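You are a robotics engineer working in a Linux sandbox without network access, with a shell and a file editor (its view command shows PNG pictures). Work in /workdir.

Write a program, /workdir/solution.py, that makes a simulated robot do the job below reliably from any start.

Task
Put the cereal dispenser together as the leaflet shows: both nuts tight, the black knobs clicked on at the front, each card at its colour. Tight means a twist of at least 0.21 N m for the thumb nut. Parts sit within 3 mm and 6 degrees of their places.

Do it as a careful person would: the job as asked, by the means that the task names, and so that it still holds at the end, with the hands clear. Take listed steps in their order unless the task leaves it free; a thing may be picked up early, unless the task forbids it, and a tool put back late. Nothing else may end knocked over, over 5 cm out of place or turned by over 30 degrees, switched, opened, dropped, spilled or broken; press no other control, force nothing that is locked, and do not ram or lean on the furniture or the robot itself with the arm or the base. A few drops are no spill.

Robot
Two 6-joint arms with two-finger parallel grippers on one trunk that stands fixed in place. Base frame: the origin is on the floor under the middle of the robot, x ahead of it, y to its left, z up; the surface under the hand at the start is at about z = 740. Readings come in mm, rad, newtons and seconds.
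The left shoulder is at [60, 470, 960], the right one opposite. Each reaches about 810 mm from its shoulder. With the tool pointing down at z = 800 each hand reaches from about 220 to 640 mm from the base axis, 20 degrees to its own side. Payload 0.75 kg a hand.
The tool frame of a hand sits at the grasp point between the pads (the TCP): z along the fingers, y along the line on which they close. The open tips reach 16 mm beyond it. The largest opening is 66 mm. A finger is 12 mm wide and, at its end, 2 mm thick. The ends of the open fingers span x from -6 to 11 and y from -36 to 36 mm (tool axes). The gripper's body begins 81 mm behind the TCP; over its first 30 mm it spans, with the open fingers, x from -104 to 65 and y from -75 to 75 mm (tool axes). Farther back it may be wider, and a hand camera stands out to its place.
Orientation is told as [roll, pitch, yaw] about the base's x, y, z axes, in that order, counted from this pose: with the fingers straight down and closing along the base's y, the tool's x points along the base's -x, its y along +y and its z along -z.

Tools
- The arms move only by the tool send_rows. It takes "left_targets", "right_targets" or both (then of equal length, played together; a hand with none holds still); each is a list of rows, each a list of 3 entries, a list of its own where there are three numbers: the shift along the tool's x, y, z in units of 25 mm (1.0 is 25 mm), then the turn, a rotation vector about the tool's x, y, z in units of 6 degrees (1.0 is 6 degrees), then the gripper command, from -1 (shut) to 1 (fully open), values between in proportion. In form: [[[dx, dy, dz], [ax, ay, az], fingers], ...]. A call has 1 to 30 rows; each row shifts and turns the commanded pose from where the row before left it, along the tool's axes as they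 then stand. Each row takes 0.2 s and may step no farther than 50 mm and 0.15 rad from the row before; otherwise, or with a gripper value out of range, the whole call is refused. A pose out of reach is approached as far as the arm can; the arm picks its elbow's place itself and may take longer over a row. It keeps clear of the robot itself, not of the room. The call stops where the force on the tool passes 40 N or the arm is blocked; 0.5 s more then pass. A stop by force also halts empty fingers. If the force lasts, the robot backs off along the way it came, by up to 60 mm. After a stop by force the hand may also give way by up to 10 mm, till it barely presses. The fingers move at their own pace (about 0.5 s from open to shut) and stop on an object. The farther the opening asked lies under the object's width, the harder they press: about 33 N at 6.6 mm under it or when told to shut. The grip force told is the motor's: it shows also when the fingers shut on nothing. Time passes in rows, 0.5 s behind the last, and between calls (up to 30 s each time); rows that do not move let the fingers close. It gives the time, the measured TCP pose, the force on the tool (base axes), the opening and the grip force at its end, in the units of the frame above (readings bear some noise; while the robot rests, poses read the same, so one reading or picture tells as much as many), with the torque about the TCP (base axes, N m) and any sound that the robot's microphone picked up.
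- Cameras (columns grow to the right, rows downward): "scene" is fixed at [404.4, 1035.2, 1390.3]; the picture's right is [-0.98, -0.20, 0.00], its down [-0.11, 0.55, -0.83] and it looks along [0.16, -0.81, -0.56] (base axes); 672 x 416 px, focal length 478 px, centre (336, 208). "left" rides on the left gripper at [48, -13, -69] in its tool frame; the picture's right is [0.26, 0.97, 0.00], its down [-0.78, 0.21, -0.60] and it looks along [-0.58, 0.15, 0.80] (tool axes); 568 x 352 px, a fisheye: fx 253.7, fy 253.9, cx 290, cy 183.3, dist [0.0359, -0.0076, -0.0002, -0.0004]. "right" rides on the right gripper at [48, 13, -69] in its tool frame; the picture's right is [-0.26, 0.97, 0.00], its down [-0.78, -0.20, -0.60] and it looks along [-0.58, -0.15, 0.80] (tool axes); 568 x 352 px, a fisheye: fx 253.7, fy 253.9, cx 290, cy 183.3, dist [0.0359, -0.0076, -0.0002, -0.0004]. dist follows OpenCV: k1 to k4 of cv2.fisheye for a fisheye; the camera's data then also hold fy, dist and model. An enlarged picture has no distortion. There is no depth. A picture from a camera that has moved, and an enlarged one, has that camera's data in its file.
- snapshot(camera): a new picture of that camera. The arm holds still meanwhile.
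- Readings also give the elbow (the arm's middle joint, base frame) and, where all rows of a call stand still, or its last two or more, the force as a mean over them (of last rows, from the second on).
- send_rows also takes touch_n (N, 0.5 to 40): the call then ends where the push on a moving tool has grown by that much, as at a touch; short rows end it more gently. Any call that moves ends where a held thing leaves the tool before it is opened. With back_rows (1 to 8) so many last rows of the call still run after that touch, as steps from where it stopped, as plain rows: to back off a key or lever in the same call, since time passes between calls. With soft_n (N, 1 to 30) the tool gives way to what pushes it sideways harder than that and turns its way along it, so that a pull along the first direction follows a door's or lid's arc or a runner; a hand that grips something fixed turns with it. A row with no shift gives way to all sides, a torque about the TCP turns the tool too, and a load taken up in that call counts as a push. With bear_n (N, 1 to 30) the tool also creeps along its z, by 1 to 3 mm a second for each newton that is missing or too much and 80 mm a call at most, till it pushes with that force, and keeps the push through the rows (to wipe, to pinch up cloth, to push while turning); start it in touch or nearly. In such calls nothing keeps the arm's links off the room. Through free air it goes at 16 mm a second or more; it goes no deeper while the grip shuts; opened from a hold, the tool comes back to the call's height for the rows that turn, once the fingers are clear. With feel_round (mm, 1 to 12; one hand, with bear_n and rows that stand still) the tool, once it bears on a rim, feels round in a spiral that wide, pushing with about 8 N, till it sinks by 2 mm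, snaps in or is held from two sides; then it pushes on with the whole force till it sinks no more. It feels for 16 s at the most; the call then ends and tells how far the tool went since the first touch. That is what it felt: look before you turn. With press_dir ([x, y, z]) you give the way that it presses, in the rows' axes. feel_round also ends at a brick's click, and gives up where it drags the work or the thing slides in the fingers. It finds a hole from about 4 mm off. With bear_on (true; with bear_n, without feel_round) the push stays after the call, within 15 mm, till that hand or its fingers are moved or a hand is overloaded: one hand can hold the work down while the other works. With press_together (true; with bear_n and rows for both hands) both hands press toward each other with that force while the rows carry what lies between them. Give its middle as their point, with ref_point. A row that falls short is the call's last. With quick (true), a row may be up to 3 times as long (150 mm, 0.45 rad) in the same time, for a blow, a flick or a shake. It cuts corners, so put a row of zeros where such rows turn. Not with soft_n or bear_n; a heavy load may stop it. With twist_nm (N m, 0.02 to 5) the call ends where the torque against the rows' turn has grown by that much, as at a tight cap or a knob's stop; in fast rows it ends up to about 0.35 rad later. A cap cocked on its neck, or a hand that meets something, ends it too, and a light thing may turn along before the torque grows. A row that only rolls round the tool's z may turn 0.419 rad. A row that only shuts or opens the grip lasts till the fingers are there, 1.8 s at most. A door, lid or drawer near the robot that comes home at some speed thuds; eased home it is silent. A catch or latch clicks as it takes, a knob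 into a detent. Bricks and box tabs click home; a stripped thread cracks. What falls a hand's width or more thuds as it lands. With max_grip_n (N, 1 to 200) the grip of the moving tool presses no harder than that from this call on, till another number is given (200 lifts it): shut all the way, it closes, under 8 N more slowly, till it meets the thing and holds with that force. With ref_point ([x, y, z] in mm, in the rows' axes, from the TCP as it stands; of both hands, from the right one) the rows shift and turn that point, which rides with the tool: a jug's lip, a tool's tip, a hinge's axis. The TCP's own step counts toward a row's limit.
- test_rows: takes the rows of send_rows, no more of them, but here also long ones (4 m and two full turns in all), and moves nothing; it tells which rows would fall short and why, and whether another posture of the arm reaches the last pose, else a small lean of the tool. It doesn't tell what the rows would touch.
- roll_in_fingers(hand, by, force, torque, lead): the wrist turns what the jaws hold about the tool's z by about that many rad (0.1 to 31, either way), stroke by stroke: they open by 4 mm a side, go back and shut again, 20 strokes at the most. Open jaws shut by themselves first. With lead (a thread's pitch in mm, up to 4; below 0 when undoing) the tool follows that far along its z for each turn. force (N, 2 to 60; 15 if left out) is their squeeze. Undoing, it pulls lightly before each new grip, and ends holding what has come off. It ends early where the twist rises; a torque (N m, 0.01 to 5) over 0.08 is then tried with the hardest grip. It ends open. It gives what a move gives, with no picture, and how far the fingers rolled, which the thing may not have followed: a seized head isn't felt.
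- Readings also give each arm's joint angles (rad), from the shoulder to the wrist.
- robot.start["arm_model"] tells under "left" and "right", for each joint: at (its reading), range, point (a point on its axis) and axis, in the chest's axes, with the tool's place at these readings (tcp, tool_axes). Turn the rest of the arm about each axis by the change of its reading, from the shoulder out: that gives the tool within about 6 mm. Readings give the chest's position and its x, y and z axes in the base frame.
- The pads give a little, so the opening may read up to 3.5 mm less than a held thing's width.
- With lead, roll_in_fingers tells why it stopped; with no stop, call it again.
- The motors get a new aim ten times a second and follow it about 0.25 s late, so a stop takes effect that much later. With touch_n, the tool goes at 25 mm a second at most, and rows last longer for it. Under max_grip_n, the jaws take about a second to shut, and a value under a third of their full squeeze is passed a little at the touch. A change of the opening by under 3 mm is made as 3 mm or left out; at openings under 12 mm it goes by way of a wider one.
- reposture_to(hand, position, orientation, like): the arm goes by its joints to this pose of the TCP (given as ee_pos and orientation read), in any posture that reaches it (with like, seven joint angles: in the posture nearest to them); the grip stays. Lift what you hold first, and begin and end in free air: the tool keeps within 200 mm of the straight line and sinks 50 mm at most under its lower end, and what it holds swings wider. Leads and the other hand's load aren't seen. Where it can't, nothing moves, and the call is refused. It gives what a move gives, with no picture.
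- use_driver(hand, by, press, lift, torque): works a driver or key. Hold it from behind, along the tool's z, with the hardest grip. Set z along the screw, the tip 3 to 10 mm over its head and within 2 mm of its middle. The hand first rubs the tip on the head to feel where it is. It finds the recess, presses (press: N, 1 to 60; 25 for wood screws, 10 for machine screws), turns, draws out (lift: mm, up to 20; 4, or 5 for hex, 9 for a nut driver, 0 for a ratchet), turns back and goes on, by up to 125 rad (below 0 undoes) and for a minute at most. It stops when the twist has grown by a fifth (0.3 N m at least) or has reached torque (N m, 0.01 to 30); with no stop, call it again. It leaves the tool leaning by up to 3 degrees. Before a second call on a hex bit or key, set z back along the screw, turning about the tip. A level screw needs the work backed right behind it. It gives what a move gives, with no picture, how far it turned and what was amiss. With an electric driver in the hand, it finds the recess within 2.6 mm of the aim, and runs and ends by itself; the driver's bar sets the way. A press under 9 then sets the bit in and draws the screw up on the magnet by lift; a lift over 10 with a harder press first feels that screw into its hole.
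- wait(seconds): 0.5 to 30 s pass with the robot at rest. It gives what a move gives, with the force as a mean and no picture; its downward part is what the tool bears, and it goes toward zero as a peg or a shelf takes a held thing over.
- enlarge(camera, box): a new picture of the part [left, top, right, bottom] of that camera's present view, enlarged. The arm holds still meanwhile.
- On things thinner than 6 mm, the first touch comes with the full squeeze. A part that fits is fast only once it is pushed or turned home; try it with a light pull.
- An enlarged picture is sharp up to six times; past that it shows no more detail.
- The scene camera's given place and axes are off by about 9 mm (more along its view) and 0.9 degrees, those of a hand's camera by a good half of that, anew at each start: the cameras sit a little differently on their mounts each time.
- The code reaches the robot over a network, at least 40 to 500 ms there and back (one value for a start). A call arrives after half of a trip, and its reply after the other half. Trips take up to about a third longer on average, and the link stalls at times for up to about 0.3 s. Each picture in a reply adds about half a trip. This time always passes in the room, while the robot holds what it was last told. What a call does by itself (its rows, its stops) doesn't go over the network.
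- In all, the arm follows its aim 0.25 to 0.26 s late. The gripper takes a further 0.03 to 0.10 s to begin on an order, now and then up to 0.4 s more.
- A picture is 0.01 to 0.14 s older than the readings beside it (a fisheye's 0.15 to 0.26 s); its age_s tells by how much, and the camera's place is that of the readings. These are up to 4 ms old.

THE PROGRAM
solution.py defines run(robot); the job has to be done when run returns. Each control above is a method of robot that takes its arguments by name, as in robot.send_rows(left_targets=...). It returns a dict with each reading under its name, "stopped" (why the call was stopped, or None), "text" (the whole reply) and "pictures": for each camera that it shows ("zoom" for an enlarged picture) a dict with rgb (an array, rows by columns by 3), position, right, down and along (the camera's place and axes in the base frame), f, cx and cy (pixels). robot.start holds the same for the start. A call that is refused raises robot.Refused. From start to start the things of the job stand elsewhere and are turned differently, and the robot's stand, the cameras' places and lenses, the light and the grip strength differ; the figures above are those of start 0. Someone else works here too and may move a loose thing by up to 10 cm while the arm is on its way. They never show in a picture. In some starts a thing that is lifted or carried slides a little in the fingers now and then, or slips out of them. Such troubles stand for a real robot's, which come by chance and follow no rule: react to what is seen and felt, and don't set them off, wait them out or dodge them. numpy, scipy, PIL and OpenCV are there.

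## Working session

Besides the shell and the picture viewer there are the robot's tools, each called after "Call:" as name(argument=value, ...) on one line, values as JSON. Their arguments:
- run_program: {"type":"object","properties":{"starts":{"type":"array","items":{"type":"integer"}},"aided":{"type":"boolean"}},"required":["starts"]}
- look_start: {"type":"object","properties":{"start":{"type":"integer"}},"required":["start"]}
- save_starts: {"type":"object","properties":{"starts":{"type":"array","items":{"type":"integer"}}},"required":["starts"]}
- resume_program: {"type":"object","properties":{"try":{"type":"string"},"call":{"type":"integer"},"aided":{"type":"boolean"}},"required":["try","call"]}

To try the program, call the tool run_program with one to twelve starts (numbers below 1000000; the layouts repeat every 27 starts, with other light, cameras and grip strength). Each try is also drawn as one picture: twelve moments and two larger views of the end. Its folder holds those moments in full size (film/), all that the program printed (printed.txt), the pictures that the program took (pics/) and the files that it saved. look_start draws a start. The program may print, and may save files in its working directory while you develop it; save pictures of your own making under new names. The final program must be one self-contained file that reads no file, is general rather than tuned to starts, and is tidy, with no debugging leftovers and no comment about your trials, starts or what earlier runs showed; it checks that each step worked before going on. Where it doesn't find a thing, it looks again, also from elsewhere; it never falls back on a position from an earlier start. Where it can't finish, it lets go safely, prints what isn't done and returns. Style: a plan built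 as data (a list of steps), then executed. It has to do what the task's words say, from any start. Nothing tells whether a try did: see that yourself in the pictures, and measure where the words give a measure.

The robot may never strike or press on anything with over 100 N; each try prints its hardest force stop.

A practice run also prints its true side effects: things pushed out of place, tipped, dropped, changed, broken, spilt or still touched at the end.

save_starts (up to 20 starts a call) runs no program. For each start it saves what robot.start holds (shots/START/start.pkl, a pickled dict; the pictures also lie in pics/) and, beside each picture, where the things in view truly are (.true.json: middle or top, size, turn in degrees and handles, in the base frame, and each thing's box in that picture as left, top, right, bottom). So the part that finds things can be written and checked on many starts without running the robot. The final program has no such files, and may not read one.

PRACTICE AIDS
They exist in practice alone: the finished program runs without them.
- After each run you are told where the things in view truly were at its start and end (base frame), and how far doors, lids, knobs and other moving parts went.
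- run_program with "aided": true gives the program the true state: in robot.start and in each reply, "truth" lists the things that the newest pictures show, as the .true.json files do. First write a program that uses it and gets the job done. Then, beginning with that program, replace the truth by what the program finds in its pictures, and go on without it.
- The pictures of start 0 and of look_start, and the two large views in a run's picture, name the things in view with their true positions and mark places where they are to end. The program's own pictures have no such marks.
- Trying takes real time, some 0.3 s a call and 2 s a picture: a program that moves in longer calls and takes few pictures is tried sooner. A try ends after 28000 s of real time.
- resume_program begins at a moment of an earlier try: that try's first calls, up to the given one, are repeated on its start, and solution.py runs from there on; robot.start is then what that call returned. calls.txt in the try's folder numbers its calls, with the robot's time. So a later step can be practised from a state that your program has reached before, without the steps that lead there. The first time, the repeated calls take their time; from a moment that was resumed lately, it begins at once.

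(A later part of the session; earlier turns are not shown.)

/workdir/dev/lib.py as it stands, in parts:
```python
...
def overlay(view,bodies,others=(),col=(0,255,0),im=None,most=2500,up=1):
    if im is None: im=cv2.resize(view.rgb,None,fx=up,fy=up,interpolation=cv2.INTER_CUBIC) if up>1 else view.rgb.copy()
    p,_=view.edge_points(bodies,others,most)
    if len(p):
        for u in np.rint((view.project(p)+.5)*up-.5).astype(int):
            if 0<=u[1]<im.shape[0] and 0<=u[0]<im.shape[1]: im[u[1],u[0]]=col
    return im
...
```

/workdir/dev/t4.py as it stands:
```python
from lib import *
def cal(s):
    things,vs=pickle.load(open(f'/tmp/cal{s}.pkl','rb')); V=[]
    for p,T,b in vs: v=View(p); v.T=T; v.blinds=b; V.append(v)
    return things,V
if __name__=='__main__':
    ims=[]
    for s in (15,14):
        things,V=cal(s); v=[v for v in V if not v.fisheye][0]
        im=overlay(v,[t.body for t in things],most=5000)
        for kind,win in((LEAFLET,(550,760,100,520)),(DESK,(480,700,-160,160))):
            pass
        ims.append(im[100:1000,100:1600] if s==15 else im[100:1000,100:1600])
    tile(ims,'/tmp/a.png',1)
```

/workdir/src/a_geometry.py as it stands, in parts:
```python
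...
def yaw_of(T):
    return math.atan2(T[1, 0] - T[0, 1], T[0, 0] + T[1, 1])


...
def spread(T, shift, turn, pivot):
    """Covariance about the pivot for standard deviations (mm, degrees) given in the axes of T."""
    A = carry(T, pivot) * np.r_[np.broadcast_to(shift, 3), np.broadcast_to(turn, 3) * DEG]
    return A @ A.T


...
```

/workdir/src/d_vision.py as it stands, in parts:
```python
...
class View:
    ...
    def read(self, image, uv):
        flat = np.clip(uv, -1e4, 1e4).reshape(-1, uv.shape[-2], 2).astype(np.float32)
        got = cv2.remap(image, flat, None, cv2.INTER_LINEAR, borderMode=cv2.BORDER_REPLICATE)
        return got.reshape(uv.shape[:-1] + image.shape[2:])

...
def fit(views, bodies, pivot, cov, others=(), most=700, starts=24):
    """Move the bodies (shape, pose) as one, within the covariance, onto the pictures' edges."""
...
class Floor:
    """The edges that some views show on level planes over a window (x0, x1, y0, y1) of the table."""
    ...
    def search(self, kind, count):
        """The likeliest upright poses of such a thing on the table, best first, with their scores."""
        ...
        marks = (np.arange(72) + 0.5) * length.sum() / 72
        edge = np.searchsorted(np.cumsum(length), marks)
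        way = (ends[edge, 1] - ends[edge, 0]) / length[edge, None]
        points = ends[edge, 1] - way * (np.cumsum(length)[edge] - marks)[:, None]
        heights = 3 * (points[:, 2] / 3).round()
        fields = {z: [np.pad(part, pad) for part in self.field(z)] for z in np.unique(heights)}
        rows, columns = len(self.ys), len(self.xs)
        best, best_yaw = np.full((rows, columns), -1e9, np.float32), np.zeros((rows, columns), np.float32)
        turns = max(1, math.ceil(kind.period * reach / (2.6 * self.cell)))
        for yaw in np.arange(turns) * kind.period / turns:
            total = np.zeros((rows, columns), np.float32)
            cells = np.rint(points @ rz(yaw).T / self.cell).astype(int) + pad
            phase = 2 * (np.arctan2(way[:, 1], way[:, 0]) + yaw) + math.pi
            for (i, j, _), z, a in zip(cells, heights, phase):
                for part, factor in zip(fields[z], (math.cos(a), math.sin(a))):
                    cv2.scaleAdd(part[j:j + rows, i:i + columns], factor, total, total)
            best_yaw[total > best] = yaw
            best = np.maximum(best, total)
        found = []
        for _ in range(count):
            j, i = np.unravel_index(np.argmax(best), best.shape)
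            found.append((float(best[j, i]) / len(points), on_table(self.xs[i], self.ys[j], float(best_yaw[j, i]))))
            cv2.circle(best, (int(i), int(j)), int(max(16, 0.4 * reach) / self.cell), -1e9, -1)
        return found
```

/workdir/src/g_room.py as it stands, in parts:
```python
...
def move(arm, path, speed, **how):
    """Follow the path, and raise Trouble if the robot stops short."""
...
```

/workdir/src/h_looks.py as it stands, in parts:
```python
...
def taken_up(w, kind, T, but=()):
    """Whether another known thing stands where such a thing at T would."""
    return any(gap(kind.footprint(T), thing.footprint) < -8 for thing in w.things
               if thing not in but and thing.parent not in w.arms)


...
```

```bash
cd /workdir; python - <<'E'
import re
p='src/d_vision.py'; s=open(p).read()
s=s.replace("""        turns = max(1, math.ceil(kind.period * reach / (2.6 * self.cell)))
        for yaw in np.arange(turns) * kind.period / turns:
""","""        first, span = (-110 * DEG, 40 * DEG) if kind is LEAFLET else (0, kind.period)
        turns = max(1, math.ceil(span * reach / (2.6 * self.cell)))
        for yaw in first + np.arange(turns) * span / turns:
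""").replace("int(max(16, 0.4 * reach) / self.cell)","int(np.clip(0.4 * reach, 16, 60) / self.cell)")
open(p,'w').write(s)
E
cat > dev/t6.py <<'E'
from t4 import *
class W:
    def __init__(s,things): s.things=things; s.arms=()
    def bodies(s,but=()): return [t.body for t in s.things if t not in but]
ims=[]
for s in (0,1,4,5,10,14,15,22,26,29):
    things,V=cal(s); w=W(things); t0=time.time()
    fl=Floor(V,(560,800,-640,640),4.0); out=[]
    for sc,T in fl.search(LEAFLET,12):
        if taken_up(w,LEAFLET,T): continue
        pv=T[:3,3]; r=fit(V,[(LEAFLET.shape,T)],pv,spread(T,(35,6,1),(.2,.2,1.5),pv),w.bodies(),most=200,starts=16); T=r.move@T
        out.append((r.match,sc,r.count,T))
    out.sort(key=lambda c:-c[0])
    print(s,round(time.time()-t0,1),*[f'{m:.2f}/{sc:.2f}/{n}@{T[:2,3].round()}{yaw_of(T)/DEG:.0f}' for m,sc,n,T in out[:5]])
    v=[v for v in V if not v.fisheye]
    if v: ims.append(cv2.resize(cv2.dilate(overlay(v[0],[(LEAFLET.shape,out[0][3])],col=(255,0,0)),np.ones((1,1))) ,(672,416),interpolation=cv2.INTER_AREA))
E
cd dev; python t6.py
```

```text
0 1.0 0.59/0.21/609@[726. 488.]-95 0.59/0.22/609@[726. 488.]-95 0.59/0.24/609@[726. 488.]-95 0.46/0.17/452@[735. 592.]-95 0.12/0.14/792@[ 596. -685.]-73
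1 0.9 0.49/0.23/1004@[721. 266.]-99 0.49/0.22/1004@[721. 266.]-99 0.49/0.27/1004@[722. 266.]-99 0.31/0.19/894@[740. 371.]-99 0.31/0.15/894@[740. 371.]-99
4 0.9 0.49/0.30/831@[659. 259.]-92 0.49/0.25/832@[659. 259.]-92 0.33/0.16/903@[666. 363.]-93 0.33/0.19/913@[666. 368.]-93 0.32/0.11/777@[670. 466.]-93
5 1.1 0.57/0.29/1125@[627. 337.]-93 0.57/0.34/1125@[627. 337.]-93 0.41/0.25/782@[635. 446.]-94 0.35/0.13/557@[641. 547.]-94 0.35/0.19/558@[641. 547.]-94
10 1.0 0.63/0.24/1105@[654. 213.]-84 0.63/0.28/1105@[654. 213.]-84 0.63/0.22/1106@[654. 213.]-84 0.43/0.13/1031@[643. 318.]-84 0.43/0.16/1031@[643. 318.]-84
14 1.2 0.62/0.26/951@[752. 273.]-91 0.62/0.21/951@[752. 273.]-91 0.62/0.22/951@[752. 273.]-91 0.39/0.18/931@[754. 377.]-91 0.39/0.14/911@[754. 381.]-91
15 0.8 0.65/0.22/1065@[666. 171.]-87 0.65/0.28/1065@[666. 171.]-87 0.39/0.14/1019@[661. 277.]-87 0.39/0.17/1020@[661. 277.]-87
22 0.9 0.49/0.20/982@[713. 299.]-91 0.49/0.19/983@[713. 299.]-90 0.49/0.24/981@[713. 299.]-91 0.30/0.09/778@[716. 404.]-90 0.30/0.14/778@[716. 404.]-90
26 1.5 0.61/0.25/1004@[728. 236.]-86 0.61/0.28/1004@[728. 237.]-86 0.58/0.26/1005@[729. 237.]-86 0.40/0.20/886@[723. 345.]-86 0.40/0.16/889@[723. 341.]-87
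29 1.5 0.51/0.25/921@[656. 176.]-85 0.51/0.28/945@[656. 176.]-85 0.51/0.23/948@[656. 176.]-85 0.35/0.14/982@[649. 282.]-85 0.35/0.18/981@[649. 282.]-85
```

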